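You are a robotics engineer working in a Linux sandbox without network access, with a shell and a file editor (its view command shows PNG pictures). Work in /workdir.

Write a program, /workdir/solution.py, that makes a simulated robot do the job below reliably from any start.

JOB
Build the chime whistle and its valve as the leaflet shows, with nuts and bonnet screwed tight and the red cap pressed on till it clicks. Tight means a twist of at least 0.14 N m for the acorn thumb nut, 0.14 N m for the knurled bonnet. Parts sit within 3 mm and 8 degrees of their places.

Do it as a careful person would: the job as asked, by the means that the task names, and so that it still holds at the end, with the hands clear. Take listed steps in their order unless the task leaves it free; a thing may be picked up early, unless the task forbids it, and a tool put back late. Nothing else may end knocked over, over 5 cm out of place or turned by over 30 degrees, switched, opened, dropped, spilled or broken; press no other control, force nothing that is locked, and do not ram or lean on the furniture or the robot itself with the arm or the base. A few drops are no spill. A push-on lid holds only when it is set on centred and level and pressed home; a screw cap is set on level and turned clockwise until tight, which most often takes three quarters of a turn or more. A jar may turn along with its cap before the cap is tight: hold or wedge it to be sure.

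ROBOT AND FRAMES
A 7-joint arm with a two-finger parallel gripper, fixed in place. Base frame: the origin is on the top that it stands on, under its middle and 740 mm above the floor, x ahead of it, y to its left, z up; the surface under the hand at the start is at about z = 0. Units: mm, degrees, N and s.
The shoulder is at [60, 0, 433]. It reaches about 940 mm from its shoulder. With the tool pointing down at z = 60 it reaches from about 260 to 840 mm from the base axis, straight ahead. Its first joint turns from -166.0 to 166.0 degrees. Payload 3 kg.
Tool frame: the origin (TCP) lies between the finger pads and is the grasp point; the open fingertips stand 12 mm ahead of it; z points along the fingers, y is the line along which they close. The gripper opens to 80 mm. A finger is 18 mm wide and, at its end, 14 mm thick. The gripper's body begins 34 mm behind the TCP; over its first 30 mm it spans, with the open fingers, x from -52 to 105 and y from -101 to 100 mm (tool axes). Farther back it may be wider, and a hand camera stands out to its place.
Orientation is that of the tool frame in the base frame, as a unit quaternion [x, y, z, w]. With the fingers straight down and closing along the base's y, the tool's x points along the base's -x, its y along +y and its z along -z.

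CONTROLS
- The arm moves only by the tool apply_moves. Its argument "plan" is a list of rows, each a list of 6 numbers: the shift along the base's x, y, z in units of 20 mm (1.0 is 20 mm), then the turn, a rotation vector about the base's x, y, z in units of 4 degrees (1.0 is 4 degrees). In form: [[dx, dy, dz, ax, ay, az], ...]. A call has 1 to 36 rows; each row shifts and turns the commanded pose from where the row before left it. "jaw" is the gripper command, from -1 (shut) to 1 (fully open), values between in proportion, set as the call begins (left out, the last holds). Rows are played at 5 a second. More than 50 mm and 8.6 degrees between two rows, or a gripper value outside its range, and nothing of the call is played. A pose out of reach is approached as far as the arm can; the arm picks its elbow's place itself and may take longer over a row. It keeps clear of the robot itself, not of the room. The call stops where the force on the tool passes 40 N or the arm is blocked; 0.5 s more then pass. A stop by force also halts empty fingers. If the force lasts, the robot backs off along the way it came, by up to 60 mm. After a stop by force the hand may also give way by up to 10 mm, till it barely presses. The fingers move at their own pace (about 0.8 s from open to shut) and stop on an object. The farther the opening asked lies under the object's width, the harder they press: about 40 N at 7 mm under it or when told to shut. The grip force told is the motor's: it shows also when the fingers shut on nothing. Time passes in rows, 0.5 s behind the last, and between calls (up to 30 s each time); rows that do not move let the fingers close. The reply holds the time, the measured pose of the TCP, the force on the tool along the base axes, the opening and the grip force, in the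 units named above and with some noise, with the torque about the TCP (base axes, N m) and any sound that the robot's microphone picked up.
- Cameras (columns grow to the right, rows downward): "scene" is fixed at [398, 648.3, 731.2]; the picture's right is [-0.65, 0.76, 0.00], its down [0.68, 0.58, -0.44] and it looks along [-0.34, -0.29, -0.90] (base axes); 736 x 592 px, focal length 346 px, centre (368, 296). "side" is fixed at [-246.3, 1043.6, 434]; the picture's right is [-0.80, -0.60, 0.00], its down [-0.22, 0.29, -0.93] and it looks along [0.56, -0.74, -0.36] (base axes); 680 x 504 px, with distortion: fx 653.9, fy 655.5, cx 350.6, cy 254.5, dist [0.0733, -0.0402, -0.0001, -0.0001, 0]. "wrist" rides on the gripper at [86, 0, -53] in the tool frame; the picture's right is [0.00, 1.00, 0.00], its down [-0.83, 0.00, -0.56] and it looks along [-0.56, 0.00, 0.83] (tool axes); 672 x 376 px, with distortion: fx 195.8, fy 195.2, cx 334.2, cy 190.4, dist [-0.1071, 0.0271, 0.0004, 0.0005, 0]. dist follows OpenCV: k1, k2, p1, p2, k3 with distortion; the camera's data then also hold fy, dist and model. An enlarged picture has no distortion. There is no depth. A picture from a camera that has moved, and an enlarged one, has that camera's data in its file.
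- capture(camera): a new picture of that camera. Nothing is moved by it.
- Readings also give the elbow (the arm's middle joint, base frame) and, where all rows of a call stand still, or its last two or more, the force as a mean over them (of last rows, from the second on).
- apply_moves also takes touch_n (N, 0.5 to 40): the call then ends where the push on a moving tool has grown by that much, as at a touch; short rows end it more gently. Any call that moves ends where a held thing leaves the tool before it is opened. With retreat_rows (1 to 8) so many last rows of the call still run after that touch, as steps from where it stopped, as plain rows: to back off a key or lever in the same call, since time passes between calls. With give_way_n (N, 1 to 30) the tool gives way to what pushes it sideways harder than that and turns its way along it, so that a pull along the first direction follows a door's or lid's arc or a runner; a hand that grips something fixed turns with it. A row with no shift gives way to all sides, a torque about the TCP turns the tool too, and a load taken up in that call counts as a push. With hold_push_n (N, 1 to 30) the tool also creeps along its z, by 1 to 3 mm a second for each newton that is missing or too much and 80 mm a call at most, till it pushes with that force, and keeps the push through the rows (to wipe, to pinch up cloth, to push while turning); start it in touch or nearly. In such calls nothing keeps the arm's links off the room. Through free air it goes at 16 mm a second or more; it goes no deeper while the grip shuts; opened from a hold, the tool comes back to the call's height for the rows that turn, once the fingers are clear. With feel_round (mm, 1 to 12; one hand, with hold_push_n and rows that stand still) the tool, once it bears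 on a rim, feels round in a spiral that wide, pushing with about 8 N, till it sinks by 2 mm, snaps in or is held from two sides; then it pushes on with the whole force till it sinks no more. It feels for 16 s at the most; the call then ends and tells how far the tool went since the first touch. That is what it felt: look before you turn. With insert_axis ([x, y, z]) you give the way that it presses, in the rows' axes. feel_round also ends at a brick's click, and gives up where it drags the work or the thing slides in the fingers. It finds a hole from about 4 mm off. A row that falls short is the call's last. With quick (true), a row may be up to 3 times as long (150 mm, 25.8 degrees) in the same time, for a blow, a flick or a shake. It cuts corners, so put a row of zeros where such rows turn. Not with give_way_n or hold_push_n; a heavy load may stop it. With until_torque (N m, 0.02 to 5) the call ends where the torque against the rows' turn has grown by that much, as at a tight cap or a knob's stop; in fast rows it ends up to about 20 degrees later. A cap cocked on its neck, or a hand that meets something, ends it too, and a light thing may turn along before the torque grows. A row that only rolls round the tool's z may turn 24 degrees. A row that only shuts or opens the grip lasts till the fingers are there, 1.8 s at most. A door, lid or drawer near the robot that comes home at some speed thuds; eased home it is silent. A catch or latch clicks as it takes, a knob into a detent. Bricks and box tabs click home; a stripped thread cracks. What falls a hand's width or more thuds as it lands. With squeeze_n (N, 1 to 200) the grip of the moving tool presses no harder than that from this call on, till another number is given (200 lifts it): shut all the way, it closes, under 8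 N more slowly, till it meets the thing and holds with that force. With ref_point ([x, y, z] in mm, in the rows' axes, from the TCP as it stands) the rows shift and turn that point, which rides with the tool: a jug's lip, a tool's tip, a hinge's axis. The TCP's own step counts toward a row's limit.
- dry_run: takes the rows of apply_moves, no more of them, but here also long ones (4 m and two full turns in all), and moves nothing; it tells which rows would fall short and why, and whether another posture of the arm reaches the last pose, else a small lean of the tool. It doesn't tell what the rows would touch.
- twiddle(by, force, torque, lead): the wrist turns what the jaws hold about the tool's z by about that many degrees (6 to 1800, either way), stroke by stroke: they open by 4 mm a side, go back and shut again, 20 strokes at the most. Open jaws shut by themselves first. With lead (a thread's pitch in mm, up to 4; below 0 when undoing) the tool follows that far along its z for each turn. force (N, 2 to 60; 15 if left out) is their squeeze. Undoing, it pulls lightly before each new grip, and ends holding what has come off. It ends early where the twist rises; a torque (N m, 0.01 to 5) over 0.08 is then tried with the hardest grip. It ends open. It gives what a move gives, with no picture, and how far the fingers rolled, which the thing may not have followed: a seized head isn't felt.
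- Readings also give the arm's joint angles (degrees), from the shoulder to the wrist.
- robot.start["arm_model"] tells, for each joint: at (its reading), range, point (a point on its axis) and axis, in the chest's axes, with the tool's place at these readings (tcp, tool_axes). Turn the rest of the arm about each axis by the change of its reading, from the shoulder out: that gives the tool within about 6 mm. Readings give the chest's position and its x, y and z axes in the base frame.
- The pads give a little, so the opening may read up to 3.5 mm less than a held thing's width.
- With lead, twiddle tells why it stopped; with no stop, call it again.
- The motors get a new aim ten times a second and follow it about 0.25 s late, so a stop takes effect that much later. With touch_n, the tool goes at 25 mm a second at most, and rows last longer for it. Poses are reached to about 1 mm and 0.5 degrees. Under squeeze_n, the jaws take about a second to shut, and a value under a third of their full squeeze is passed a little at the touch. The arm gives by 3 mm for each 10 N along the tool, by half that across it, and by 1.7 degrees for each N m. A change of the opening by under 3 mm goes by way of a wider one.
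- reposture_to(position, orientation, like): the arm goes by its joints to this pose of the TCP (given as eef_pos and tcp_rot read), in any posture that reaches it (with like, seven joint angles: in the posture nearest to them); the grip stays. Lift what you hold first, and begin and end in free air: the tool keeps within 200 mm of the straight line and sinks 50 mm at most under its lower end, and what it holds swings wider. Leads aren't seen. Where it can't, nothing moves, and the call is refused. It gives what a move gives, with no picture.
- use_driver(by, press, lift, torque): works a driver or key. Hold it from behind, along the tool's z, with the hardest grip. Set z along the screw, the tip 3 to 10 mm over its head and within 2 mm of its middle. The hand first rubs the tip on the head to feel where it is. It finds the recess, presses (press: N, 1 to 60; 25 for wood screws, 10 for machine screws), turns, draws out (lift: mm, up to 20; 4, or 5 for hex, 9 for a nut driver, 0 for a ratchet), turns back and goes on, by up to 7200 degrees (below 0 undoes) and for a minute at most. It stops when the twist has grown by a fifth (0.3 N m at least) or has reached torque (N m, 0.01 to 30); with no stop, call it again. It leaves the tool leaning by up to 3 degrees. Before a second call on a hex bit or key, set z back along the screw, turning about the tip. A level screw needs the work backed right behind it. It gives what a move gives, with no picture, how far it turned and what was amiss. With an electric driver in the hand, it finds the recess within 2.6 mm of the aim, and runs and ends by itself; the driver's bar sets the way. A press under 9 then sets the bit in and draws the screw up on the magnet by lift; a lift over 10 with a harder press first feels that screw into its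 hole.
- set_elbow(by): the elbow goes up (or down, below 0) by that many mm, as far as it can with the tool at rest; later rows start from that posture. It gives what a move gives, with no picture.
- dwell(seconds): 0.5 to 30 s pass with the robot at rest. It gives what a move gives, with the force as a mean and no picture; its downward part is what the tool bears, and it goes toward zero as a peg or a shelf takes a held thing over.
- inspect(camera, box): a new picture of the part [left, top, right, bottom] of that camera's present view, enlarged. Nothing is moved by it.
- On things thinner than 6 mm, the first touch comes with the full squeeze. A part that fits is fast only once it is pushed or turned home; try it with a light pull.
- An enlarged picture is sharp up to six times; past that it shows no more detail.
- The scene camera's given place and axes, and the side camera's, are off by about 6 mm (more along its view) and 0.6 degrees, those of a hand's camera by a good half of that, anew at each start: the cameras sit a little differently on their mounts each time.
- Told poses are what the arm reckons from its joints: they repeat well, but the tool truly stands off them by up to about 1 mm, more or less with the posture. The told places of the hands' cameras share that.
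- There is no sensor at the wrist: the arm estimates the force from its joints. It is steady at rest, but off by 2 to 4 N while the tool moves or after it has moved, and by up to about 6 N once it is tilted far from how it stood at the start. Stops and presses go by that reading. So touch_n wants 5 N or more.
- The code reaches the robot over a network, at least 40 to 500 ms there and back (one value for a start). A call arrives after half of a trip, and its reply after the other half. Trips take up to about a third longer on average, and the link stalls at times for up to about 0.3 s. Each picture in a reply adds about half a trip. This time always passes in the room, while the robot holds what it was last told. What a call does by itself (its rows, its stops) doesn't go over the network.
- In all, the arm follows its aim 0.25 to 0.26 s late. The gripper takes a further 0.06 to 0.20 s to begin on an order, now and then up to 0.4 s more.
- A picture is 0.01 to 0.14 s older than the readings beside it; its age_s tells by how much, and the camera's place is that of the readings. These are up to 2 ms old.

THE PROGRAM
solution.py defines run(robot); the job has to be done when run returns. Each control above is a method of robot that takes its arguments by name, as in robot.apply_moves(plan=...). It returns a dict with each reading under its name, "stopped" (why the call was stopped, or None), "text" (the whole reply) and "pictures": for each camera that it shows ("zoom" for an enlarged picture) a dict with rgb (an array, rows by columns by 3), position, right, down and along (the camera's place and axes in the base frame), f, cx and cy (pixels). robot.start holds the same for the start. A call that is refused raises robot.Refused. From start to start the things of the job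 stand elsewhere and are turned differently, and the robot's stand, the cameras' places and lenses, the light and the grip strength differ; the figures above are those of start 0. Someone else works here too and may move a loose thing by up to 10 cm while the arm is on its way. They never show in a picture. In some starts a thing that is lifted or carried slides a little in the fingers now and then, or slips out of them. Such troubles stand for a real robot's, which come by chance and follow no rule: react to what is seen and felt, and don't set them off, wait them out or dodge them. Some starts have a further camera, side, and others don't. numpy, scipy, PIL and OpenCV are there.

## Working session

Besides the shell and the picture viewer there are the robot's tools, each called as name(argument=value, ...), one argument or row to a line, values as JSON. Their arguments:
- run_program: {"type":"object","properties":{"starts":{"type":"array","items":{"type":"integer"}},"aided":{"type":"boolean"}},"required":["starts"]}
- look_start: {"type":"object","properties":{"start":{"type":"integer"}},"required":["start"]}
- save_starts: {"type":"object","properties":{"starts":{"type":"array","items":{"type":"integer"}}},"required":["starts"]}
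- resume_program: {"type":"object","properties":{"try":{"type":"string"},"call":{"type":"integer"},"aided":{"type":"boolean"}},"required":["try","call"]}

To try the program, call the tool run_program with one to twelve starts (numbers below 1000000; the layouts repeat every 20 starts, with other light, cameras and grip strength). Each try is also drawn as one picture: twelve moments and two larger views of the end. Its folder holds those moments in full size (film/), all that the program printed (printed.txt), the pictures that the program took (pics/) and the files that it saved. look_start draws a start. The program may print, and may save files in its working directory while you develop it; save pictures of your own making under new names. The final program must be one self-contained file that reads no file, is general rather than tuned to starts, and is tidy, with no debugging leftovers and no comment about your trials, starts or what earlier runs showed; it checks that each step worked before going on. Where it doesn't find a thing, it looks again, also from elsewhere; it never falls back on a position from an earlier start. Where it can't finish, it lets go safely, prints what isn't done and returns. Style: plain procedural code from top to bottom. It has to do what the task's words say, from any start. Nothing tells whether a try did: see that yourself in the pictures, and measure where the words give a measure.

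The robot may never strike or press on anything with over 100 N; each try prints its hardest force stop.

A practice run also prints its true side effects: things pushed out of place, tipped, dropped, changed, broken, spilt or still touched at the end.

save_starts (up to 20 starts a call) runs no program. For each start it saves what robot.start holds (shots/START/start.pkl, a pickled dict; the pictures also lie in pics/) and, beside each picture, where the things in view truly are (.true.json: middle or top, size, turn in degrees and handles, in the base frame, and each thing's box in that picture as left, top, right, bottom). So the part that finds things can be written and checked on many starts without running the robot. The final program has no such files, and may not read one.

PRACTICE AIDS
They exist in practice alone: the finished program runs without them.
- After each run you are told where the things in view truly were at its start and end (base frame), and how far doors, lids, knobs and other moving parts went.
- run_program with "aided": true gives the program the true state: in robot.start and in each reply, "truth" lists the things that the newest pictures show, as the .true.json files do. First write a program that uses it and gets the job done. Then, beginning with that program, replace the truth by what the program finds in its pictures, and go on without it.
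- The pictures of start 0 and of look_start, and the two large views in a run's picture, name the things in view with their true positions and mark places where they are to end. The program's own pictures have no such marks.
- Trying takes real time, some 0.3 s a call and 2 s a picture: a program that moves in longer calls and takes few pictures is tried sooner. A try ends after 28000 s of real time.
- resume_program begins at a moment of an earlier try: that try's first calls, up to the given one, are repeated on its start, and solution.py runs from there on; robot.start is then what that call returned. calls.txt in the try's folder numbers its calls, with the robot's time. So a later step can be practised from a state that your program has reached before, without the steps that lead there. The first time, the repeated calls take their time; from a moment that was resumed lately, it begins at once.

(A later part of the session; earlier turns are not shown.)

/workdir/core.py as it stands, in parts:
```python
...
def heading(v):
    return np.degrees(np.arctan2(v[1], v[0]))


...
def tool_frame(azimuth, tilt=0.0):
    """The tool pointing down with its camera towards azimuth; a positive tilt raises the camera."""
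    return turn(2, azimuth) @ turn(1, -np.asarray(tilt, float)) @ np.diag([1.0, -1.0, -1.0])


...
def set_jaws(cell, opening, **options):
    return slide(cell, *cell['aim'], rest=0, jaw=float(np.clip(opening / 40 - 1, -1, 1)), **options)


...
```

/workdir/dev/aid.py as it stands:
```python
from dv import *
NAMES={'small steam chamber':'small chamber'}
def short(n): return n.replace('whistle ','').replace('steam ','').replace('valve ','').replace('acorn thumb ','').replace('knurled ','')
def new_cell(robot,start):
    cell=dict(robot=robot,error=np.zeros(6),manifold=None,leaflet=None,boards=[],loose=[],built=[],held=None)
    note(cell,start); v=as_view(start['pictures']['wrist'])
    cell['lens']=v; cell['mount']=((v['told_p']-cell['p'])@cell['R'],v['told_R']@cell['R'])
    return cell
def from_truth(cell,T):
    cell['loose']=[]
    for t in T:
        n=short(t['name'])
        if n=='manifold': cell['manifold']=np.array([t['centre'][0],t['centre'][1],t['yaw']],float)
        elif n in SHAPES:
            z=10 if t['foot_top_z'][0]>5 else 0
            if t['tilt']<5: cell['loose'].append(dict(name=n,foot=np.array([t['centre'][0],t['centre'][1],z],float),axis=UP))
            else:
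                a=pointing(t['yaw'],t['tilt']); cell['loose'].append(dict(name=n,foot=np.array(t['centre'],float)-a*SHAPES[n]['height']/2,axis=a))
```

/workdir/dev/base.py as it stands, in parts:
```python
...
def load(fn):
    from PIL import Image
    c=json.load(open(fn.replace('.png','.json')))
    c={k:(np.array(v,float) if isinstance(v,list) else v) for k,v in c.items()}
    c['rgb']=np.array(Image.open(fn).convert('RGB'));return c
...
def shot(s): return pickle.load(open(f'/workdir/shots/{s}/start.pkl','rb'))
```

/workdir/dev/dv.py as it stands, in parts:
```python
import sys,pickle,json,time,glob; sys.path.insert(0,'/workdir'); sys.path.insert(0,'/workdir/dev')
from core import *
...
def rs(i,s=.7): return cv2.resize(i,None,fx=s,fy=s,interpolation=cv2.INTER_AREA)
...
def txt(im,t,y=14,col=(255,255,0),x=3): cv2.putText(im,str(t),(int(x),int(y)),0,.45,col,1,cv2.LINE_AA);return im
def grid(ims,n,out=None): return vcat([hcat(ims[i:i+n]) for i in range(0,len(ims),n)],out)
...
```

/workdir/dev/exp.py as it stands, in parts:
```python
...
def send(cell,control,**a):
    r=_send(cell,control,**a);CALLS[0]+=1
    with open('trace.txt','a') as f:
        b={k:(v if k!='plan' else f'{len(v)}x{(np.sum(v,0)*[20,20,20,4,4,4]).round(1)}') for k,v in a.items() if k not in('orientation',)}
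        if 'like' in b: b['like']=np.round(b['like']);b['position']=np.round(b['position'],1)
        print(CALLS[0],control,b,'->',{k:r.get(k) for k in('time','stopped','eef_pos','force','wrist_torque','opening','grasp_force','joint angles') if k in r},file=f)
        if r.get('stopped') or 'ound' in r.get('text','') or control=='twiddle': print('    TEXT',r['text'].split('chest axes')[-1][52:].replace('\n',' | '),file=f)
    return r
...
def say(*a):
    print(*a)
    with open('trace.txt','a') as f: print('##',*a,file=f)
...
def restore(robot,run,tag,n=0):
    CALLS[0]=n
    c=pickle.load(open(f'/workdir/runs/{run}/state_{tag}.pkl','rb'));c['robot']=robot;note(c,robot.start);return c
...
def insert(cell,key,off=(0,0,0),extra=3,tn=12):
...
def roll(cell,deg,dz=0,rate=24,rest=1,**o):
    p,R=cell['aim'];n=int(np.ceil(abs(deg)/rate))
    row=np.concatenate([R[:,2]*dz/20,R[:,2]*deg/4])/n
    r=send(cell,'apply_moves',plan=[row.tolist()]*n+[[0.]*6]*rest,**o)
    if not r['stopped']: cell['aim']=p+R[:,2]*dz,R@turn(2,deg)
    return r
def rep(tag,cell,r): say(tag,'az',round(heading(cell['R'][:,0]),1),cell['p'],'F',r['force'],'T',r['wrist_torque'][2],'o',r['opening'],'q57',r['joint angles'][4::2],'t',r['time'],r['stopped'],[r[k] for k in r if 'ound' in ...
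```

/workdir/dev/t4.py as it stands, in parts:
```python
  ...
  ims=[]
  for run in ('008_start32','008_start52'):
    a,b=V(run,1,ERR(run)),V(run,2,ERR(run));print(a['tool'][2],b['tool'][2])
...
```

resume_program(
  try="011_start52",
  call=99,
)

```text
start 52: the program crashed; ended at 353 s after 25 calls; force stops 0; side effects: cw bonnet is still touched; picture: runs/015_start52/film.png
truly, at the start (base frame, mm): whistle manifold middle [424.0, 34.0, 70.0], turned 137.0 degrees; small steam chamber middle [779.0, 256.0, 11.0], turned 126.0 degrees; small whistle spindle middle [615.0, 187.0, 39.0], turned -26.0 degrees; small whistle bell middle [740.0, 341.0, 23.0], turned -130.0 degrees; middle steam chamber middle [617.0, 309.0, 21.0], turned 55.0 degrees; middle whistle spindle middle [653.0, 128.0, 45.0], turned -43.0 degrees; middle whistle bell middle [732.0, 217.0, 39.0], turned 148.0 degrees; large steam chamber middle [846.0, 147.0, 11.0], turned 128.0 degrees; large whistle spindle middle [769.0, 20.0, 42.0], turned 59.0 degrees; large whistle bell middle [431.0, 167.0, 36.0], turned -99.0 degrees; valve spring middle [523.0, -93.0, 15.0], turned 117.0 degrees; valve plunger middle [322.0, -313.0, 32.0], turned -44.0 degrees; acorn thumb nut middle [143.0, -285.0, 23.0], turned -137.0 degrees; acorn thumb nut middle [331.0, -392.0, 13.0], turned -30.0 degrees; acorn thumb nut middle [195.0, -376.0, 13.0], turned 1.0 degrees; knurled bonnet middle [374.0, -184.0, 27.0], turned 13.0 degrees
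truly, at the end (base frame, mm): whistle manifold middle [416.0, 31.0, 70.0], turned 139.0 degrees; small steam chamber middle [779.0, 256.0, 11.0], turned 126.0 degrees; small whistle spindle middle [615.0, 187.0, 39.0], turned -26.0 degrees; small whistle bell middle [740.0, 341.0, 23.0], turned -130.0 degrees; middle steam chamber middle [617.0, 309.0, 21.0], turned 55.0 degrees; middle whistle spindle middle [653.0, 128.0, 45.0], turned -43.0 degrees; middle whistle bell middle [732.0, 217.0, 39.0], turned 148.0 degrees; large steam chamber middle [846.0, 147.0, 11.0], turned 128.0 degrees; large whistle spindle middle [769.0, 20.0, 42.0], turned 59.0 degrees; large whistle bell middle [431.0, 167.0, 36.0], turned -99.0 degrees; valve plunger middle [346.0, 91.0, 88.0], turned 6.0 degrees; acorn thumb nut middle [143.0, -285.0, 23.0], turned -137.0 degrees; acorn thumb nut middle [331.0, -392.0, 13.0], turned -30.0 degrees; acorn thumb nut middle [195.0, -376.0, 13.0], turned 1.0 degrees; knurled bonnet middle [346.0, 91.0, 75.0], turned 18.0 degrees; red valve cap middle [289.0, -147.0, 18.0], turned 86.0 degrees
he twist at the wrist rose to the torque asked for ['elbow', 'chest position', 'chest axes', 'fingers rolled', 'strokes']
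{'by': 90, 'force': 15, 'torque': 0.2, 'lead': 1.5} az -111.5 [348.9  92.2  80.1] F [0.5, 0.0, -1.2] T -0.02 o 39.1 q57 [-8.1, -44.1] t 282.9 the twist at the wrist rose to the torque asked for []
    ] | fingers rolled: 60.0 | strokes: 2 | stopped: the twist at the wrist rose to the torque asked for ['elbow', 'chest position', 'chest axes', 'fingers rolled', 'strokes']
{'by': 90, 'force': 15, 'torque': 0.2, 'lead': 1.5} az -112.0 [348.4  92.3  79.1] F [2.5, -0.1, 0.6] T 0.2 o 39.1 q57 [-9.6, -42.5] t 299.4 the twist at the wrist rose to the torque asked for []
    ] | fingers rolled: 60.0 | strokes: 2 | stopped: the twist at the wrist rose to the torque asked for ['elbow', 'chest position', 'chest axes', 'fingers rolled', 'strokes']
{'by': 90, 'force': 15, 'torque': 0.2, 'lead': 1.5} az -112.8 [348.4  93.2  78.6] F [1.3, -0.5, -0.7] T 0.1 o 39.1 q57 [-10.3, -40.7] t 316.6 the twist at the wrist rose to the torque asked for []
    ] | fingers rolled: 60.0 | strokes: 2 | stopped: the twist at the wrist rose to the torque asked for ['elbow', 'chest position', 'chest axes', 'fingers rolled', 'strokes']
{'by': 90, 'force': 15, 'torque': 0.2, 'lead': 1.5} az -112.2 [348.   92.4  78.2] F [1.3, -0.2, 0.5] T 0.07 o 39.1 q57 [-12.1, -40.2] t 333.9 the twist at the wrist rose to the torque asked for []
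    ] | fingers rolled: 60.0 | strokes: 2 | stopped: the twist at the wrist rose to the torque asked for ['elbow', 'chest position', 'chest axes', 'fingers rolled', 'strokes']
{'by': 90, 'force': 15, 'torque': 0.2, 'lead': 1.5} az -113.0 [347.4  93.4  77.5] F [1.4, -0.7, 1.2] T 0.11 o 39.1 q57 [-13.2, -38.8] t 351.1 the twist at the wrist rose to the torque asked for []
    ] | fingers rolled: 60.0 | strokes: 2 | stopped: the twist at the wrist rose to the torque asked for ['elbow', 'chest position', 'chest axes', 'fingers rolled', 'strokes']
Traceback (most recent call last):
  File "solution.py", line 23, in run
    go(cell,p*[1,1,0]+UP*cell['p'][2],R)
    ~~^^^^^^^^^^^^^^^^^^^^^^^^^^^^^^^^^^
  File "/workdir/core.py", line 643, in go
    raise Trouble(f"a move fell short ({reply['stopped']})")
core.Trouble: a move fell short (None)
```

```bash
cd /workdir; head -8 runs/014_start32/printed.txt | cut -c1-260;  grep -v '^  ' runs/015_start52/printed.txt | cut -c1-220 | head -16; grep rolled runs/015_start52/printed.txt | cut -c1-120|head -14; tail -3 runs/015_start52/calls.txt | cut -c1-300
```

```text
{'by': 360, 'force': 15, 'torque': 0.2, 'lead': 1.0} az -179.3 [491.5 -28.9 121. ] F [-0.9, -1.1, 0.1] T 0.04 o 30.5 q57 [6.0, -9.3] t 335.9 None []
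    ] | fingers rolled: 360.0 | strokes: 4 ['elbow', 'chest position', 'chest axes', 'fingers rolled', 'strokes']
{'by': 60, 'force': 15, 'torque': 0.3, 'lead': 1.0} az 120.7 [491.3 -28.4 121.2] F [-1.3, -1.2, -0.1] T 0.09 o 31.1 q57 [24.8, 37.1] t 343.4 None []
    ] | fingers rolled: 60.0 | strokes: 1 ['elbow', 'chest position', 'chest axes', 'fingers rolled', 'strokes']
{'by': 60, 'force': 15, 'torque': 0.6, 'lead': 1.0} az 60.7 [491.6 -29.  121.1] F [-1.3, -1.2, -2.2] T 0.08 o 31.0 q57 [40.9, 85.2] t 350.3 None []
    ] | fingers rolled: 60.0 | strokes: 1 ['elbow', 'chest position', 'chest axes', 'fingers rolled', 'strokes']
free az -118.8 [491.3 -28.6 121.3] F [0.0, -0.5, -0.5] T 0.04 o 31.0 q57 [-16.3, -52.7] t 356.2 None [[230.0, -190.0]]
0.15 az -120.4 [491.6 -28.9 121.5] F [-1.0, -1.1, 0.7] T 0.02 o 18.8 q57 [-15.7, -51.7] t 358.7 stopped in row 2: the torque grew by the amount asked; the commanded pose is now the measured one [[230.0, -190.0]]
start az -73.1 [357.3  94.6  85.6] F [1.4, -0.9, 2.0] T 0.15 o 35.8 q57 [-3.2, -86.9] t 149.1 None [[360.0, -280.0]]
{'by': 90, 'force': 15, 'torque': 0.2, 'lead': 1.5} az -113.1 [355.   95.1  84.7] F [-0.3, 2.4, -1.3] T 0.19 o 40.0 q57 [11.5, -57.7] t 164.4 the twist at the wrist rose to the torque asked for []
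{'by': 90, 'force': 15, 'torque': 0.2, 'lead': 1.5} az -112.8 [354.2  94.7  83.6] F [1.2, 0.9, -0.9] T 0.33 o 40.4 q57 [7.5, -55.0] t 181.3 the twist at the wrist rose to the torque asked for []
{'by': 90, 'force': 15, 'torque': 0.2, 'lead': 1.5} az -112.2 [353.2  94.1  82.9] F [1.5, 0.1, -1.4] T 0.1 o 40.8 q57 [3.3, -52.8] t 198.2 the twist at the wrist rose to the torque asked for []
{'by': 90, 'force': 15, 'torque': 0.2, 'lead': 1.5} az -113.3 [351.7  93.4  81.6] F [0.6, 0.1, 1.3] T 0.16 o 40.0 q57 [1.4, -49.8] t 214.8 the twist at the wrist rose to the torque asked for []
{'by': 90, 'force': 15, 'torque': 0.2, 'lead': 1.5} az -113.0 [351.5  93.5  81.3] F [0.7, 0.2, 0.3] T -0.01 o 40.0 q57 [-1.5, -47.9] t 232.0 the twist at the wrist rose to the torque asked for []
{'by': 90, 'force': 15, 'torque': 0.2, 'lead': 1.5} az -112.6 [349.9  93.2  80.8] F [1.4, 0.7, 0.4] T 0.1 o 40.0 q57 [-4.0, -46.3] t 248.6 the twist at the wrist rose to the torque asked for []
{'by': 90, 'force': 15, 'torque': 0.2, 'lead': 1.5} az -110.9 [349.2  91.7  80.6] F [1.0, -0.3, 0.1] T 0.06 o 40.0 q57 [-6.9, -46.0] t 265.7 the twist at the wrist rose to the torque asked for []
{'by': 90, 'force': 15, 'torque': 0.2, 'lead': 1.5} az -111.5 [348.9  92.2  80.1] F [0.5, 0.0, -1.2] T -0.02 o 39.1 q57 [-8.1, -44.1] t 282.9 the twist at the wrist rose to the torque asked for []
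{'by': 90, 'force': 15, 'torque': 0.2, 'lead': 1.5} az -112.0 [348.4  92.3  79.1] F [2.5, -0.1, 0.6] T 0.2 o 39.1 q57 [-9.6, -42.5] t 299.4 the twist at the wrist rose to the torque asked for []
{'by': 90, 'force': 15, 'torque': 0.2, 'lead': 1.5} az -112.8 [348.4  93.2  78.6] F [1.3, -0.5, -0.7] T 0.1 o 39.1 q57 [-10.3, -40.7] t 316.6 the twist at the wrist rose to the torque asked for []
{'by': 90, 'force': 15, 'torque': 0.2, 'lead': 1.5} az -112.2 [348.   92.4  78.2] F [1.3, -0.2, 0.5] T 0.07 o 39.1 q57 [-12.1, -40.2] t 333.9 the twist at the wrist rose to the torque asked for []
{'by': 90, 'force': 15, 'torque': 0.2, 'lead': 1.5} az -113.0 [347.4  93.4  77.5] F [1.4, -0.7, 1.2] T 0.11 o 39.1 q57 [-13.2, -38.8] t 351.1 the twist at the wrist rose to the torque asked for []
Traceback (most recent call last):
core.Trouble: a move fell short (None)
    ] | fingers rolled: 60.0 | strokes: 2 | stopped: the twist at the wrist rose to the torque asked for ['elbow', 'ches
    ] | fingers rolled: 59.0 | strokes: 2 | stopped: the twist at the wrist rose to the torque asked for ['elbow', 'ches
    ] | fingers rolled: 60.0 | strokes: 2 | stopped: the twist at the wrist rose to the torque asked for ['elbow', 'ches
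    ] | fingers rolled: 60.0 | strokes: 2 | stopped: the twist at the wrist rose to the torque asked for ['elbow', 'ches
    ] | fingers rolled: 60.0 | strokes: 2 | stopped: the twist at the wrist rose to the torque asked for ['elbow', 'ches
    ] | fingers rolled: 60.0 | strokes: 2 | stopped: the twist at the wrist rose to the torque asked for ['elbow', 'ches
    ] | fingers rolled: 59.0 | strokes: 2 | stopped: the twist at the wrist rose to the torque asked for ['elbow', 'ches
    ] | fingers rolled: 60.0 | strokes: 2 | stopped: the twist at the wrist rose to the torque asked for ['elbow', 'ches
    ] | fingers rolled: 60.0 | strokes: 2 | stopped: the twist at the wrist rose to the torque asked for ['elbow', 'ches
    ] | fingers rolled: 60.0 | strokes: 2 | stopped: the twist at the wrist rose to the torque asked for ['elbow', 'ches
    ] | fingers rolled: 60.0 | strokes: 2 | stopped: the twist at the wrist rose to the torque asked for ['elbow', 'ches
    ] | fingers rolled: 60.0 | strokes: 2 | stopped: the twist at the wrist rose to the torque asked for ['elbow', 'ches
122 335.8 s apply_moves
123 351.1 s twiddle
124 353.1 s apply_moves
```

View /workdir/runs/015_start52/film.png

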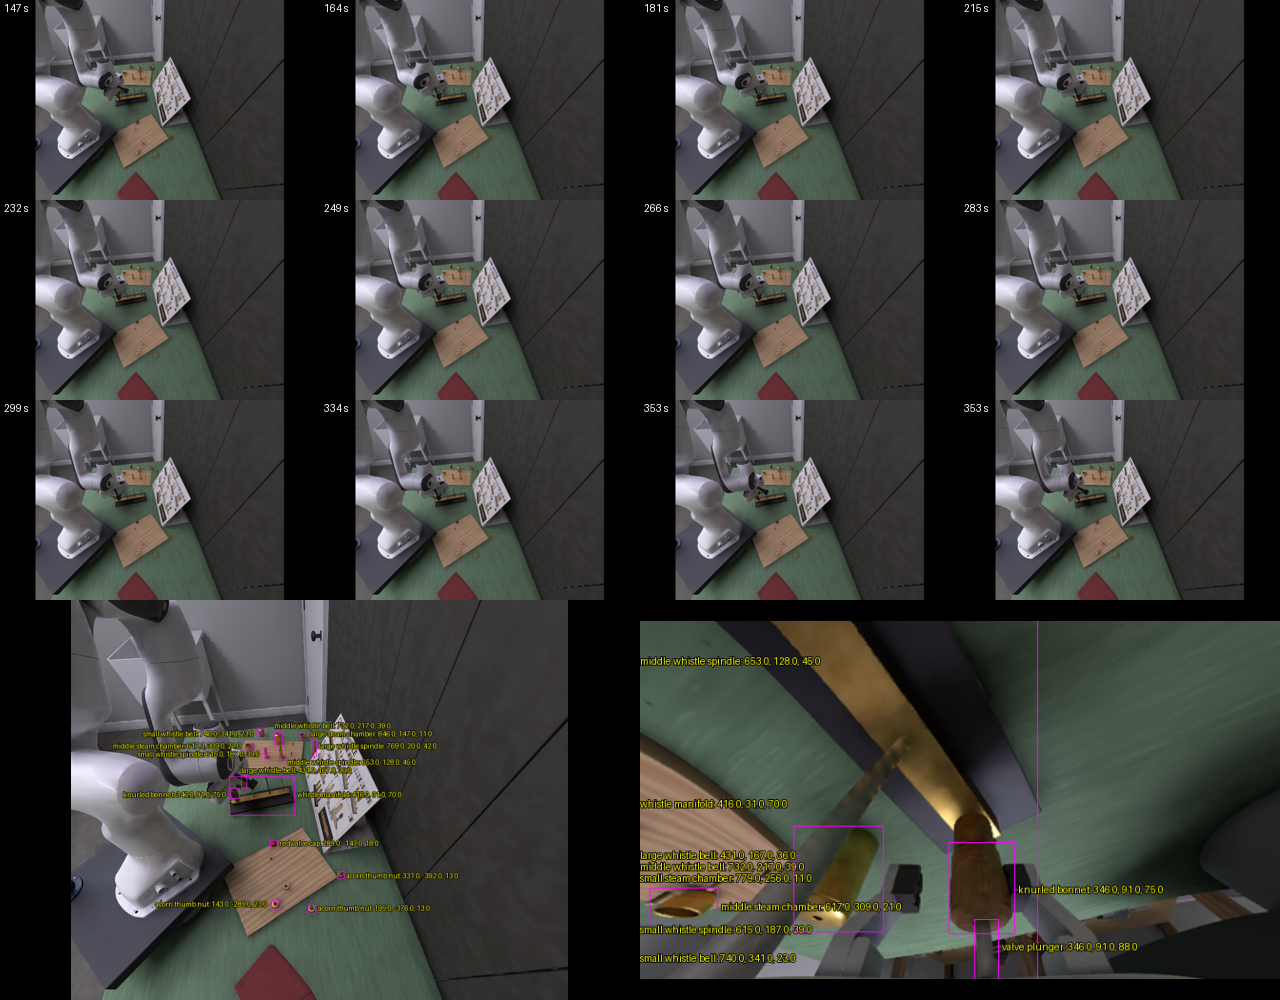

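```bash
cd /workdir; grep -h "^grip" runs/00[678]*/printed.txt | head -30; grep -rh "grasp_force" runs/002_start0/printed.txt runs/003_start0/printed.txt | cut -c1-300 | head; grep -i "grip" runs/003_start0/printed.txt | head -5| cut -c1-300; python -c "
import json;t=json.load(open('shots/12/pics/000_scene.true.json'));print(t.keys());print([x for x in t['things'] if 'nut' in x['name']][0]); print([x for x in t['things'] if 'mani' in x['name']][0])"
cat > solution.py <<'E'
import sys; sys.path.insert(0,'/workdir/dev')
from exp import *
def tw(cell,**a):
    r=core.send(cell,'twiddle',**a);rep(str(a),cell,r);say('   ',r['text'].split('chest axes')[-1][52:].replace('\n',' | '));return r
def nut(cell):
    r=cell['robot'].capture(camera='wrist');t=[t for t in r['truth'] if 'nut' in t['name'] and t['centre'][2]>80]
    say('   NUT',[(x['centre'],x['yaw']) for x in t]);return t
def run(robot):
        cell=restore(robot,'008_start32','nut_on',113)
        R=tool_frame(heading(cell['R'][:,0]));p=cell['p']+UP*1.5
        go(cell,p,R);say(nut(cell))
        for f in (8,15,25,40,60,60):
            tw(cell,by=90,force=f,torque=.2,lead=1.);nut(cell);go(cell,p,R)
        for k in range(3):
            roll(cell,-60);set_jaws(cell,0);rep(k,cell,roll(cell,60,rate=24));set_jaws(cell,30);nut(cell);go(cell,p,R)
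E
```

```text
grip 25.2 26.9 [0.4, -0.2, -0.3]
grip 30.9 26.5 [0.0, 0.4, 0.8]
grip 37.4 26.8 [0.0, 0.5, -0.3]
grip 11.9 26.9 [1.0, 0.9, 0.9]
grip 11.9 26.7 [0.9, 0.9, 1.3]
grip 12.6 27.3 [1.1, 0.4, -0.3]
grip 12.9 27.0 [0.1, 0.7, -0.4]
grip 12.6 26.7 [1.2, 1.7, 0.8]
grip 12.2 27.3 [0.8, 0.2, -0.2]
grip 12.2 27.5 [0.4, 0.2, -0.8]
grip 25.5 26.9 [-0.6, -0.2, 0.1]
grip 25.2 25.3 [-0.9, -0.7, -0.7]
grip 12.0 24.7 [-1.0, -0.6, -0.2]
grip 25.6 25.0 [0.0, -1.5, 0.0]
grip 19.0 24.7 [-1.5, -0.8, -0.4]
grip 11.1 24.2 [0.0, -0.8, 2.1]
dict_keys(['stopped', 'text', 'time', 'eef_pos', 'tcp_rot', 'force', 'wrist_torque', 'opening', 'grasp_force', 'joint angles', 'elbow', 'chest position', 'chest axes', 'truth', 'pictures', 'arm_model'])
grasp_force: 0.1
chest axes: [[1.0, 0.0, 0.0], [0.0, 1.0, 0.0], [0.0, 0.0, 1.0]] ['stopped', 'text', 'time', 'eef_pos', 'tcp_rot', 'force', 'wrist_torque', 'opening', 'grasp_force', 'joint angles', 'elbow', "joints allow a turn about the tool's z of", 'chest position', 'chest axes', 'pictures'] []
grasp_force: 0.1
grasp_force: 0.0
chest axes: [[1.0, 0.0, 0.0], [0.0, 1.0, 0.0], [0.0, 0.0, 1.0]] ['stopped', 'text', 'time', 'eef_pos', 'tcp_rot', 'force', 'mean force', 'wrist_torque', 'opening', 'grasp_force', 'joint angles', 'elbow', 'chest position', 'chest axes', 'pictures']
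grasp_force: 0.0
chest axes: [[1.0, -0.0001, 0.0], [0.0001, 1.0, 0.0], [0.0, 0.0, 1.0]] ['stopped', 'text', 'time', 'eef_pos', 'tcp_rot', 'force', 'wrist_torque', 'opening', 'grasp_force', 'joint angles', 'elbow', 'chest position', 'chest axes', 'pictures']
grasp_force: 0.0
chest axes: [[1.0, 0.0, 0.0], [0.0, 1.0, 0.0], [0.0, 0.0, 1.0]] ['stopped', 'text', 'time', 'eef_pos', 'tcp_rot', 'force', 'wrist_torque', 'opening', 'grasp_force', 'joint angles', 'elbow', 'chest position', 'chest axes', 'pictures']
dict_keys(['time_s', 'things'])
{'name': 'acorn thumb nut', 'centre': [143.0, -285.0, 23.0], 'size': [20.0, 20.0, 25.0], 'yaw': -137.0, 'tilt': 0, 'foot_top_z': [10.0, 35.0], 'box': [553, 273, 561, 281]}
{'name': 'whistle manifold', 'centre': [424.0, 34.0, 70.0], 'size': [250.0, 90.0, 140.0], 'yaw': 137.0, 'tilt': 0, 'foot_top_z': [0.0, 140.0], 'box': [413, 268, 492, 357]}
```

resume_program(
  try="010_start32",
  call=113,
  aided=true,
)

```text
start 32: the program ran to its end; ended at 418 s after 38 calls; force stops 0; side effects: none; picture: runs/016_start32/film.png
truly, at the start (base frame, mm): whistle manifold middle [424.0, 34.0, 70.0], turned 137.0 degrees; small steam chamber middle [779.0, 256.0, 11.0], turned 126.0 degrees; small whistle spindle middle [615.0, 187.0, 39.0], turned -26.0 degrees; small whistle bell middle [740.0, 341.0, 23.0], turned -129.0 degrees; middle steam chamber middle [617.0, 309.0, 21.0], turned 55.0 degrees; middle whistle spindle middle [653.0, 128.0, 45.0], turned -42.0 degrees; middle whistle bell middle [732.0, 218.0, 39.0], turned 148.0 degrees; large steam chamber middle [846.0, 147.0, 11.0], turned 128.0 degrees; large whistle spindle middle [769.0, 20.0, 42.0], turned 59.0 degrees; large whistle bell middle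 [431.0, 167.0, 36.0], turned -99.0 degrees; valve spring middle [523.0, -93.0, 15.0], turned 117.0 degrees; valve plunger middle [322.0, -313.0, 32.0], turned -44.0 degrees; acorn thumb nut middle [143.0, -285.0, 23.0], turned -137.0 degrees; acorn thumb nut middle [331.0, -392.0, 13.0], turned -30.0 degrees; acorn thumb nut middle [196.0, -376.0, 13.0], turned 1.0 degrees; knurled bonnet middle [374.0, -184.0, 27.0], turned 13.0 degrees
truly, at the end (base frame, mm): whistle manifold middle [424.0, 34.0, 70.0], turned 137.0 degrees; small steam chamber middle [491.0, -29.0, 42.0], turned 125.0 degrees; small whistle spindle middle [491.0, -29.0, 72.0], turned -43.0 degrees; small whistle bell middle [491.0, -29.0, 83.0], turned 83.0 degrees; middle steam chamber middle [617.0, 309.0, 21.0], turned 55.0 degrees; middle whistle spindle middle [653.0, 128.0, 45.0], turned -43.0 degrees; middle whistle bell middle [732.0, 218.0, 39.0], turned 148.0 degrees; large steam chamber middle [846.0, 147.0, 11.0], turned 128.0 degrees; large whistle spindle middle [769.0, 20.0, 42.0], turned 59.0 degrees; large whistle bell middle [431.0, 167.0, 36.0], turned -99.0 degrees; valve spring middle [523.0, -93.0, 15.0], turned 117.0 degrees; valve plunger middle [322.0, -313.0, 32.0], turned -44.0 degrees; acorn thumb nut middle [491.0, -29.0, 118.0], turned -94.0 degrees; acorn thumb nut middle [331.0, -392.0, 13.0], turned -30.0 degrees; acorn thumb nut middle [196.0, -376.0, 13.0], turned 1.0 degrees; knurled bonnet middle [374.0, -184.0, 27.0], turned 13.0 degrees
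   NUT [([491.0, -29.0, 118.0], -69.0)]
[{'name': 'acorn thumb nut', 'centre': [491.0, -29.0, 118.0], 'size': [20.0, 20.0, 25.0], 'yaw': -69.0, 'tilt': 0, 'foot_top_z': [106.0, 131.0]}]
{'by': 90, 'force': 8, 'torque': 0.2, 'lead': 1.0} az 91.0 [491.8 -30.9 120.1] F [-1.2, -1.6, -0.5] T 0.11 o 31.2 q57 [34.7, 59.1] t 313.7 None []
    ] | fingers rolled: 90.0 | strokes: 2
   NUT [([491.0, -29.0, 118.0], -74.0)]
{'by': 90, 'force': 15, 'torque': 0.2, 'lead': 1.0} az 91.0 [491.4 -29.2 119.8] F [-0.3, -0.7, -0.9] T 0.11 o 30.4 q57 [34.6, 59.5] t 326.6 None []
    ] | fingers rolled: 90.0 | strokes: 2
   NUT [([491.0, -29.0, 118.0], -80.0)]
{'by': 90, 'force': 25, 'torque': 0.2, 'lead': 1.0} az 150.3 [491.2 -28.7 119.8] F [-0.9, -1.1, -0.7] T 0.09 o 31.0 q57 [16.2, 13.9] t 344.0 the twist at the wrist rose to the torque asked for []
    ] | fingers rolled: 13.0 | strokes: 2 | stopped: the twist at the wrist rose to the torque asked for
   NUT [([491.0, -29.0, 118.0], -86.0)]
{'by': 90, 'force': 40, 'torque': 0.2, 'lead': 1.0} az 156.2 [491.2 -28.7 119.8] F [-1.0, -0.9, 0.1] T 0.07 o 30.7 q57 [14.0, 9.6] t 360.0 the twist at the wrist rose to the torque asked for []
    ] | fingers rolled: 18.0 | strokes: 2 | stopped: the twist at the wrist rose to the torque asked for
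   NUT [([491.0, -29.0, 118.0], -87.0)]
{'by': 90, 'force': 60, 'torque': 0.2, 'lead': 1.0} az 159.8 [492.  -28.6 120.2] F [-0.9, -1.5, -1.1] T 0.05 o 30.6 q57 [12.4, 7.2] t 378.8 the twist at the wrist rose to the torque asked for []
    ] | fingers rolled: 39.0 | strokes: 2 | stopped: the twist at the wrist rose to the torque asked for
   NUT [([491.0, -29.0, 118.0], -88.0)]
{'by': 90, 'force': 60, 'torque': 0.2, 'lead': 1.0} az 90.6 [491.7 -28.  119.8] F [-0.7, -1.2, -0.9] T 0.09 o 31.3 q57 [33.5, 60.9] t 389.7 None []
    ] | fingers rolled: 90.0 | strokes: 2
   NUT [([491.0, -29.0, 118.0], -91.0)]
0 az -179.0 [490.7 -28.6 119.7] F [-3.1, 3.3, -1.0] T 0.1 o 19.3 q57 [4.6, -8.4] t 398.1 None [[170.0, -250.0]]
   NUT [([491.0, -29.0, 118.0], -91.0)]
1 az -179.0 [491.2 -28.6 119.6] F [-1.9, 1.7, -0.3] T 0.23 o 19.3 q57 [4.0, -8.0] t 405.5 None [[170.0, -250.0]]
   NUT [([491.0, -29.0, 118.0], -93.0)]
2 az -178.9 [491.4 -28.5 119.5] F [-3.3, 2.1, 0.3] T 0.11 o 19.3 q57 [3.1, -7.3] t 413.6 None [[170.0, -250.0]]
   NUT [([491.0, -29.0, 118.0], -94.0)]
```

```bash
cd /workdir; nproc; free -g | head -2; for r in 014_start32 015_start52 016_start32 008_start32 007_start12; do echo $r; stat -c '%y' runs/$r/solution.py runs/$r/trace.txt runs/$r/film.png | cut -c12-19 | tr '\n' ' '; tail -1 runs/$r/calls.txt; done
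cat > solution.py <<'E'
import sys; sys.path.insert(0,'/workdir/dev')
from exp import *
def run(robot):
        cell=restore(robot,'008_start32','nut_on',113)
        R=tool_frame(heading(cell['R'][:,0]));p=cell['p']+UP*1.5
        go(cell,p,R)
        for grip in (0,1,0,1):
            th=.2 if not grip else .35;log=[]
            go(cell,p,R);roll(cell,-130)
            for k in range(14):
                if cell['joints'][6]>60: set_jaws(cell,30);go(cell,p,R);roll(cell,-130)
                if cell['opening']>25:
                    roll(cell,6)
                if grip: set_jaws(cell,0)
                r=roll(cell,48,rate=8,until_torque=th);log.append((round(th,2),int(bool(r['stopped']))))
                th=max(.03,th+(.04 if r['stopped'] else -.04))
                if grip: set_jaws(cell,30)
            say(grip,log)
E
```

```text
2
               total        used        free      shared  buff/cache   available
Mem:               3           0           3           0           0           3
014_start32
20:01:23 20:10:32 00:00:00 148 407.5 s apply_moves
015_start52
20:11:30 20:20:43 00:00:00 124 353.1 s apply_moves
016_start32
20:23:15 20:33:26 00:00:00 151 417.4 s apply_moves
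008_start32
19:12:07 19:18:30 00:00:00 111 163.2 s inspect
007_start12
18:57:16 19:08:37 00:00:00 193 346.8 s apply_moves
```

resume_program(
  try="010_start32",
  call=113,
)

```text
start 32: the program ran to its end; ended at 660 s after 201 calls; force stops 0; side effects: none; picture: runs/017_start32/film.png
truly, at the start (base frame, mm): whistle manifold middle [424.0, 34.0, 70.0], turned 137.0 degrees; small steam chamber middle [779.0, 256.0, 11.0], turned 126.0 degrees; small whistle spindle middle [615.0, 187.0, 39.0], turned -26.0 degrees; small whistle bell middle [740.0, 341.0, 23.0], turned -129.0 degrees; middle steam chamber middle [617.0, 309.0, 21.0], turned 55.0 degrees; middle whistle spindle middle [653.0, 128.0, 45.0], turned -42.0 degrees; middle whistle bell middle [732.0, 218.0, 39.0], turned 148.0 degrees; large steam chamber middle [846.0, 147.0, 11.0], turned 128.0 degrees; large whistle spindle middle [769.0, 20.0, 42.0], turned 59.0 degrees; large whistle bell middle [431.0, 167.0, 36.0], turned -99.0 degrees; valve spring middle [523.0, -93.0, 15.0], turned 117.0 degrees; valve plunger middle [322.0, -313.0, 32.0], turned -44.0 degrees; acorn thumb nut middle [143.0, -285.0, 23.0], turned -137.0 degrees; acorn thumb nut middle [331.0, -392.0, 13.0], turned -30.0 degrees; acorn thumb nut middle [196.0, -376.0, 13.0], turned 1.0 degrees; knurled bonnet middle [374.0, -184.0, 27.0], turned 13.0 degrees
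truly, at the end (base frame, mm): whistle manifold middle [424.0, 34.0, 70.0], turned 137.0 degrees; small steam chamber middle [491.0, -29.0, 42.0], turned 124.0 degrees; small whistle spindle middle [491.0, -29.0, 72.0], turned -45.0 degrees; small whistle bell middle [491.0, -29.0, 83.0], turned 80.0 degrees; middle steam chamber middle [617.0, 309.0, 21.0], turned 55.0 degrees; middle whistle spindle middle [653.0, 128.0, 45.0], turned -43.0 degrees; middle whistle bell middle [732.0, 218.0, 39.0], turned 148.0 degrees; large steam chamber middle [846.0, 147.0, 11.0], turned 128.0 degrees; large whistle spindle middle [769.0, 20.0, 42.0], turned 59.0 degrees; large whistle bell middle [431.0, 167.0, 36.0], turned -99.0 degrees; valve spring middle [523.0, -93.0, 15.0], turned 117.0 degrees; valve plunger middle [322.0, -313.0, 32.0], turned -44.0 degrees; acorn thumb nut middle [491.0, -29.0, 118.0], turned -103.0 degrees; acorn thumb nut middle [331.0, -392.0, 13.0], turned -30.0 degrees; acorn thumb nut middle [196.0, -376.0, 13.0], turned 1.0 degrees; knurled bonnet middle [374.0, -184.0, 27.0], turned 13.0 degrees
0 [(0.2, 0), (0.16, 0), (0.12, 1), (0.16, 0), (0.12, 0), (0.08, 0), (0.04, 1), (0.08, 1), (0.12, 0), (0.08, 1), (0.12, 0), (0.08, 1), (0.12, 0), (0.08, 1)]
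1 [(0.35, 0), (0.31, 0), (0.27, 1), (0.31, 0), (0.27, 1), (0.31, 0), (0.27, 1), (0.31, 0), (0.27, 1), (0.31, 0), (0.27, 1), (0.31, 0), (0.27, 0), (0.23, 1)]
0 [(0.2, 0), (0.16, 0), (0.12, 0), (0.08, 0), (0.04, 1), (0.08, 1), (0.12, 0), (0.08, 0), (0.04, 1), (0.08, 0), (0.04, 1), (0.08, 1), (0.12, 1), (0.16, 0)]
1 [(0.35, 1), (0.39, 0), (0.35, 0), (0.31, 0), (0.27, 1), (0.31, 1), (0.35, 0), (0.31, 1), (0.35, 0), (0.31, 1), (0.35, 0), (0.31, 0), (0.27, 1), (0.31, 0)]
```

```bash
cd /workdir; cat dev/base.py dev/rect.py; cat runs/005_start0/solution.py | head -60; python - <<'E'
import sys; sys.path.insert(0,'dev')
from dv import *
L=pickle.load(open('runs/005_start11/log.pkl','rb'));print(type(L),len(L),L[0].keys() if isinstance(L[0],dict) else L[0])
E
```

```text
import numpy as np, cv2, time, json
from scipy.spatial.transform import Rotation as Rot
UP=np.array([0,0,1.])
def rotz(d): return Rot.from_euler('z',d,degrees=True).as_matrix()
def tool_rot(az,tilt=0.):
    """az: direction of tool +x (camera side); tilt>0 raises the camera side"""
    return rotz(az)@Rot.from_euler('y',-tilt,degrees=True).as_matrix()@np.diag([1.,-1,-1])
def pose(r): return np.array(r['eef_pos']),Rot.from_quat(r['tcp_rot']).as_matrix()
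def project(pic,P):
    P=np.asarray(P,float); C=np.array([pic['right'],pic['down'],pic['along']]); q=(P-pic['position'])@C.T
    x=q[...,0]/q[...,2];y=q[...,1]/q[...,2]
    if 'dist' in pic:
        k1,k2,p1,p2,k3=pic['dist'];r2=x*x+y*y;g=1+k1*r2+k2*r2*r2+k3*r2**3
        x,y=x*g+2*p1*x*y+p2*(r2+2*x*x),y*g+p1*(r2+2*y*y)+2*p2*x*y
    return np.stack([pic['f']*x+pic['cx'],pic.get('fy',pic['f'])*y+pic['cy']],-1)
def wristcam(r,start):
    p0,R0=pose(start);w=start['pictures']['wrist'];p,R=pose(r);D=R@R0.T
    c=dict(w);c['position']=p+D@(w['position']-p0)
    for k in('right','down','along'):c[k]=D@w[k]
    return c
def line(robot,r,p,R,step=40,astep=8,**kw):
    p0,R0=pose(r);d=np.asarray(p)-p0;w=Rot.from_matrix(R@R0.T).as_rotvec(degrees=True)
    n=int(max(1,np.ceil(np.linalg.norm(d)/step),np.ceil(np.linalg.norm(w)/astep)))
    return robot.apply_moves(plan=[list(d/n/20)+list(w/n/4)]*n,**kw)
def load(fn):
    from PIL import Image
    c=json.load(open(fn.replace('.png','.json')))
    c={k:(np.array(v,float) if isinstance(v,list) else v) for k,v in c.items()}
    c['rgb']=np.array(Image.open(fn).convert('RGB'));return c
def rays(pic,uv):
    uv=np.asarray(uv,float);x=(uv[...,0]-pic['cx'])/pic['f'];y=(uv[...,1]-pic['cy'])/pic.get('fy',pic['f'])
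    if 'dist' in pic:
        k1,k2,p1,p2,k3=pic['dist'];xd,yd=x,y
        for _ in range(30):
            r2=x*x+y*y;g=1+k1*r2+k2*r2*r2
            x=x+.7*((xd-2*p1*x*y-p2*(r2+2*x*x))/g-x);y=y+.7*((yd-p1*(r2+2*y*y)-2*p2*x*y)/g-y)
    d=x[...,None]*pic['right']+y[...,None]*pic['down']+pic['along'];return d/np.linalg.norm(d,axis=-1,keepdims=True)
def tri(obs):
    A=np.zeros((3,3));b=np.zeros(3)
    for p,uv in obs:
        d=rays(p,uv);M=np.eye(3)-np.outer(d,d);A+=M;b+=M@p['position']
    return np.linalg.solve(A,b)
def onz(p,uv,z=0):
    d=rays(p,uv);return p['position']+d*((z-p['position'][2])/d[...,2])[...,None]
import pickle
def shot(s): return pickle.load(open(f'/workdir/shots/{s}/start.pkl','rb'))
import sys; sys.path.insert(0,'/workdir/dev')
from base import *
def rect(pic,O,ax,rr,h0,h1,S=10):
    ax=np.array(ax,float);O=np.array(O,float)
    v=O-pic['position'];e=np.cross(v,ax);e/=np.linalg.norm(e)
    r,h=np.meshgrid(np.arange(-rr,rr,1/S),np.arange(h1,h0,-1/S))
    u=project(pic,O+r[...,None]*e+h[...,None]*ax).astype('f4')-.5
    im=cv2.remap(pic['rgb'],u[...,0],u[...,1],cv2.INTER_CUBIC)
    im=np.clip((im/255.)**.7*255,0,255).astype('u1'); g=im.copy()
    for x in range(-rr//5*5,rr,5):
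        cv2.line(g,(int((x+rr)*S),0),(int((x+rr)*S),9999),(255,255,255),1); cv2.putText(im,str(x),(int((x+rr)*S),12),0,.4,(0,255,255));cv2.putText(g,str(x),(int((x+rr)*S),12),0,.4,(0,255,255))
    for y in range(h0//5*5,h1,5):
        cv2.line(g,(0,int((h1-y)*S)),(9999,int((h1-y)*S)),(255,255,255),1); cv2.putText(im,str(y),(0,int((h1-y)*S)),0,.4,(0,255,255));cv2.putText(g,str(y),(0,int((h1-y)*S)),0,.4,(0,255,255))
    return cv2.addWeighted(im,.7,g,.3,0)
def hcat(ims,out=None):
    H=max(i.shape[0] for i in ims)
    o=np.hstack([np.pad(i,((0,H-i.shape[0]),(0,4),(0,0))) for i in ims])
    if out: cv2.imwrite(out,o[...,::-1])
    return o
def vcat(ims,out=None):
    W=max(i.shape[1] for i in ims)
    o=np.vstack([np.pad(i,((0,4),(0,W-i.shape[1]),(0,0))) for i in ims])
    if out: cv2.imwrite(out,o[...,::-1])
    return o
if __name__=='__main__':
    L=lambda n:load(f'/workdir/runs/004_start0/pics/{n:03d}_zoom.png')
    d=np.array([-1.5,0,0])
    a=hcat([rect(L(1),[125,365,0]+d,UP,20,-8,32),rect(L(4),[265,470,0]+d,UP,22,-8,32),rect(L(7),[185,554,10]+d,UP,24,-8,32),rect(L(12),[295,-64,10]+d,UP,16,-8,32)])
    b=hcat([rect(L(6),[249,362,0]+d,UP,22,-6,68),rect(L(5),[269,742,0]+d,UP,20,-6,76),rect(L(15),[377,-113,0]+d,UP,18,-6,42),rect(L(10),[238,175,0]+d,UP,12,-6,42),rect(L(16),[364,219,0]+d,UP,20,20,76)])
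    vcat([a,b],'/workdir/pics/a.png')
import sys; sys.path.insert(0,'/workdir/dev')
from base import *
from kin import *
def run(robot):
    t0=time.time(); st=robot.start; T=st['truth']; S={'r':st}; log=[]
    def go(p,R):
        qs=inverse(np.array(p,float),R)
        if not len(qs): print('noik',p); return False
        m=np.minimum(qs-LIMITS[:,0],LIMITS[:,1]-qs).min(1)
        el=forward(qs)[0][:,3,2]
        c=np.abs(qs-S['r']['joint angles']).sum(1)*.1+np.abs(qs[:,2])+np.abs(qs[:,4])*.5+np.maximum(0,10-m)*5
        q=qs[c.argmin()]
        try: S['r']=r=robot.reposture_to(position=list(map(float,p)),orientation=Rot.from_matrix(R).as_quat().tolist(),like=q.tolist())
        except robot.Refused as e: print('refused',p,e); return False
        print('go',np.round(p,1),r['eef_pos'],q.round(),r['joint angles'],r['stopped'],r['time'])
        return True
    def pic(tag,cam,box=None):
        r=robot.capture(camera=cam) if box is None else robot.inspect(camera=cam,box=[int(x) for x in box])
        p=list(r['pictures'].values())[0]; p=dict(p); p['tag']=tag; p['cam']=cam; p['tool']=pose(S['r']); p['q']=S['r']['joint angles'];p['opening']=S['r']['opening']; log.append(p); return p
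    def zoom(tag,cam,P):
        c=wristcam(S['r'],st) if cam=='wrist' else st['pictures'][cam]
        u=project(c,P);H,W=c['rgb'].shape[:2]
        b=[max(0,u[:,0].min()),max(0,u[:,1].min()),min(W,u[:,0].max()),min(H,u[:,1].max())]
        try: pic(tag,cam,b)
        except robot.Refused as e: print('refused',e,b)
    cube=np.array([(1,0,0),(-1,0,0),(0,1,0),(0,-1,0),(0,0,1),(0,0,-1)])
    az=[np.degrees(np.arctan2(t['centre'][1],t['centre'][0]-60)) for t in T]
    lo,hi=min(az)+10,max(az)-10
    for k,a in enumerate(np.linspace(lo,hi,4)):
        for o in ((180,0) if k%2==0 else (0,180)):
            rr=450 if o else 400
            if go(SHOULDER*[1,1,0]+rotz(a)@[rr,0,0]+[0,0,330],tool_rot(a+o+(0 if o else 0),0)):
                pic('wide','wrist')
                for b in ([80,0,340,146],[330,0,590,146],[80,140,340,286],[330,140,590,286]): pic('tile','wrist',b)
    m=[t for t in T if 'manif' in t['name']][0]; M=rotz(m['yaw']);O=np.array(m['centre'])*[1,1,0]
    if abs(st['eef_pos'][0]-114.9)<2:
        for a,x,z in ((180,-60,175),(180,20,180),(180,85,180),(230,20,200),(100,0,200),(90,-60,170),(45,85,180),(0,0,200)):
            if go(O+M@[x,0,z],tool_rot(a+7)):
                zoom('man','wrist',O+np.array([[i,j,k] for i in(-125,125) for j in(-45,45) for k in(0,)]+[[-85,0,115],[22,0,143]])@M.T)
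                zoom('manz','wrist',O+M@[x,0,{-60:115,20:130,85:60,0:130}[x]]+cube*(35 if x!=85 else 20))
        for a in (-52,38,128,218):
            if go([115,458,200],tool_rot(a)): zoom('hand','side',np.array([115,458,280])+cube*125); zoom('hand','scene',np.array([115,458,280])+cube*125)
        go([115,458,200],tool_rot(180))
        for j in (1,0,-.5,-1):
            S['r']=robot.apply_moves(plan=[[0]*6]*3,jaw=j); print(j,S['r']['opening'])
            zoom('fing','wrist',pose(S['r'])[0]+cube*[20,20+20*(j+1),20]);
            zoom('fing','side',pose(S['r'])[0]+[0,0,15]+cube*45)
        for d in ([10,0,0],[0,10,0],[0,0,-30],[-20,-20,0]):
            p=np.array(S['r']['eef_pos'])+d
            for k in range(4):
                S['r']=r=line(robot,S['r'],p,tool_rot(180)); print(d,k,(np.array(r['eef_pos'])-p).round(2),Rot.from_matrix(pose(r)[1]@tool_rot(180).T).as_rotvec(degrees=True).round(2),r['force'],r['time'])
    pickle.dump(log,open('log.pkl','wb'))
    print('real',time.time()-t0)
<class 'list'> 40 dict_keys(['position', 'right', 'down', 'along', 'f', 'cx', 'cy', 'fy', 'dist', 'model', 'age_s', 'rgb', 'tag', 'cam', 'tool', 'q', 'opening'])
```

```bash
cd /workdir; python - <<'E'
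import sys; sys.path.insert(0,'dev')
from dv import *
L=pickle.load(open('runs/005_start11/log.pkl','rb'))
grid([L[i]['rgb'] for i in (0,5,10,15,20,25,30,35)],2,'pics/a.png')
ims=[rs(shot(s)['pictures']['scene']['rgb'],.5) for s in range(20)]
grid([txt(i.copy(),k) for k,i in enumerate(ims)],5,'pics/b.png')
E
```

```text
(no output)
```

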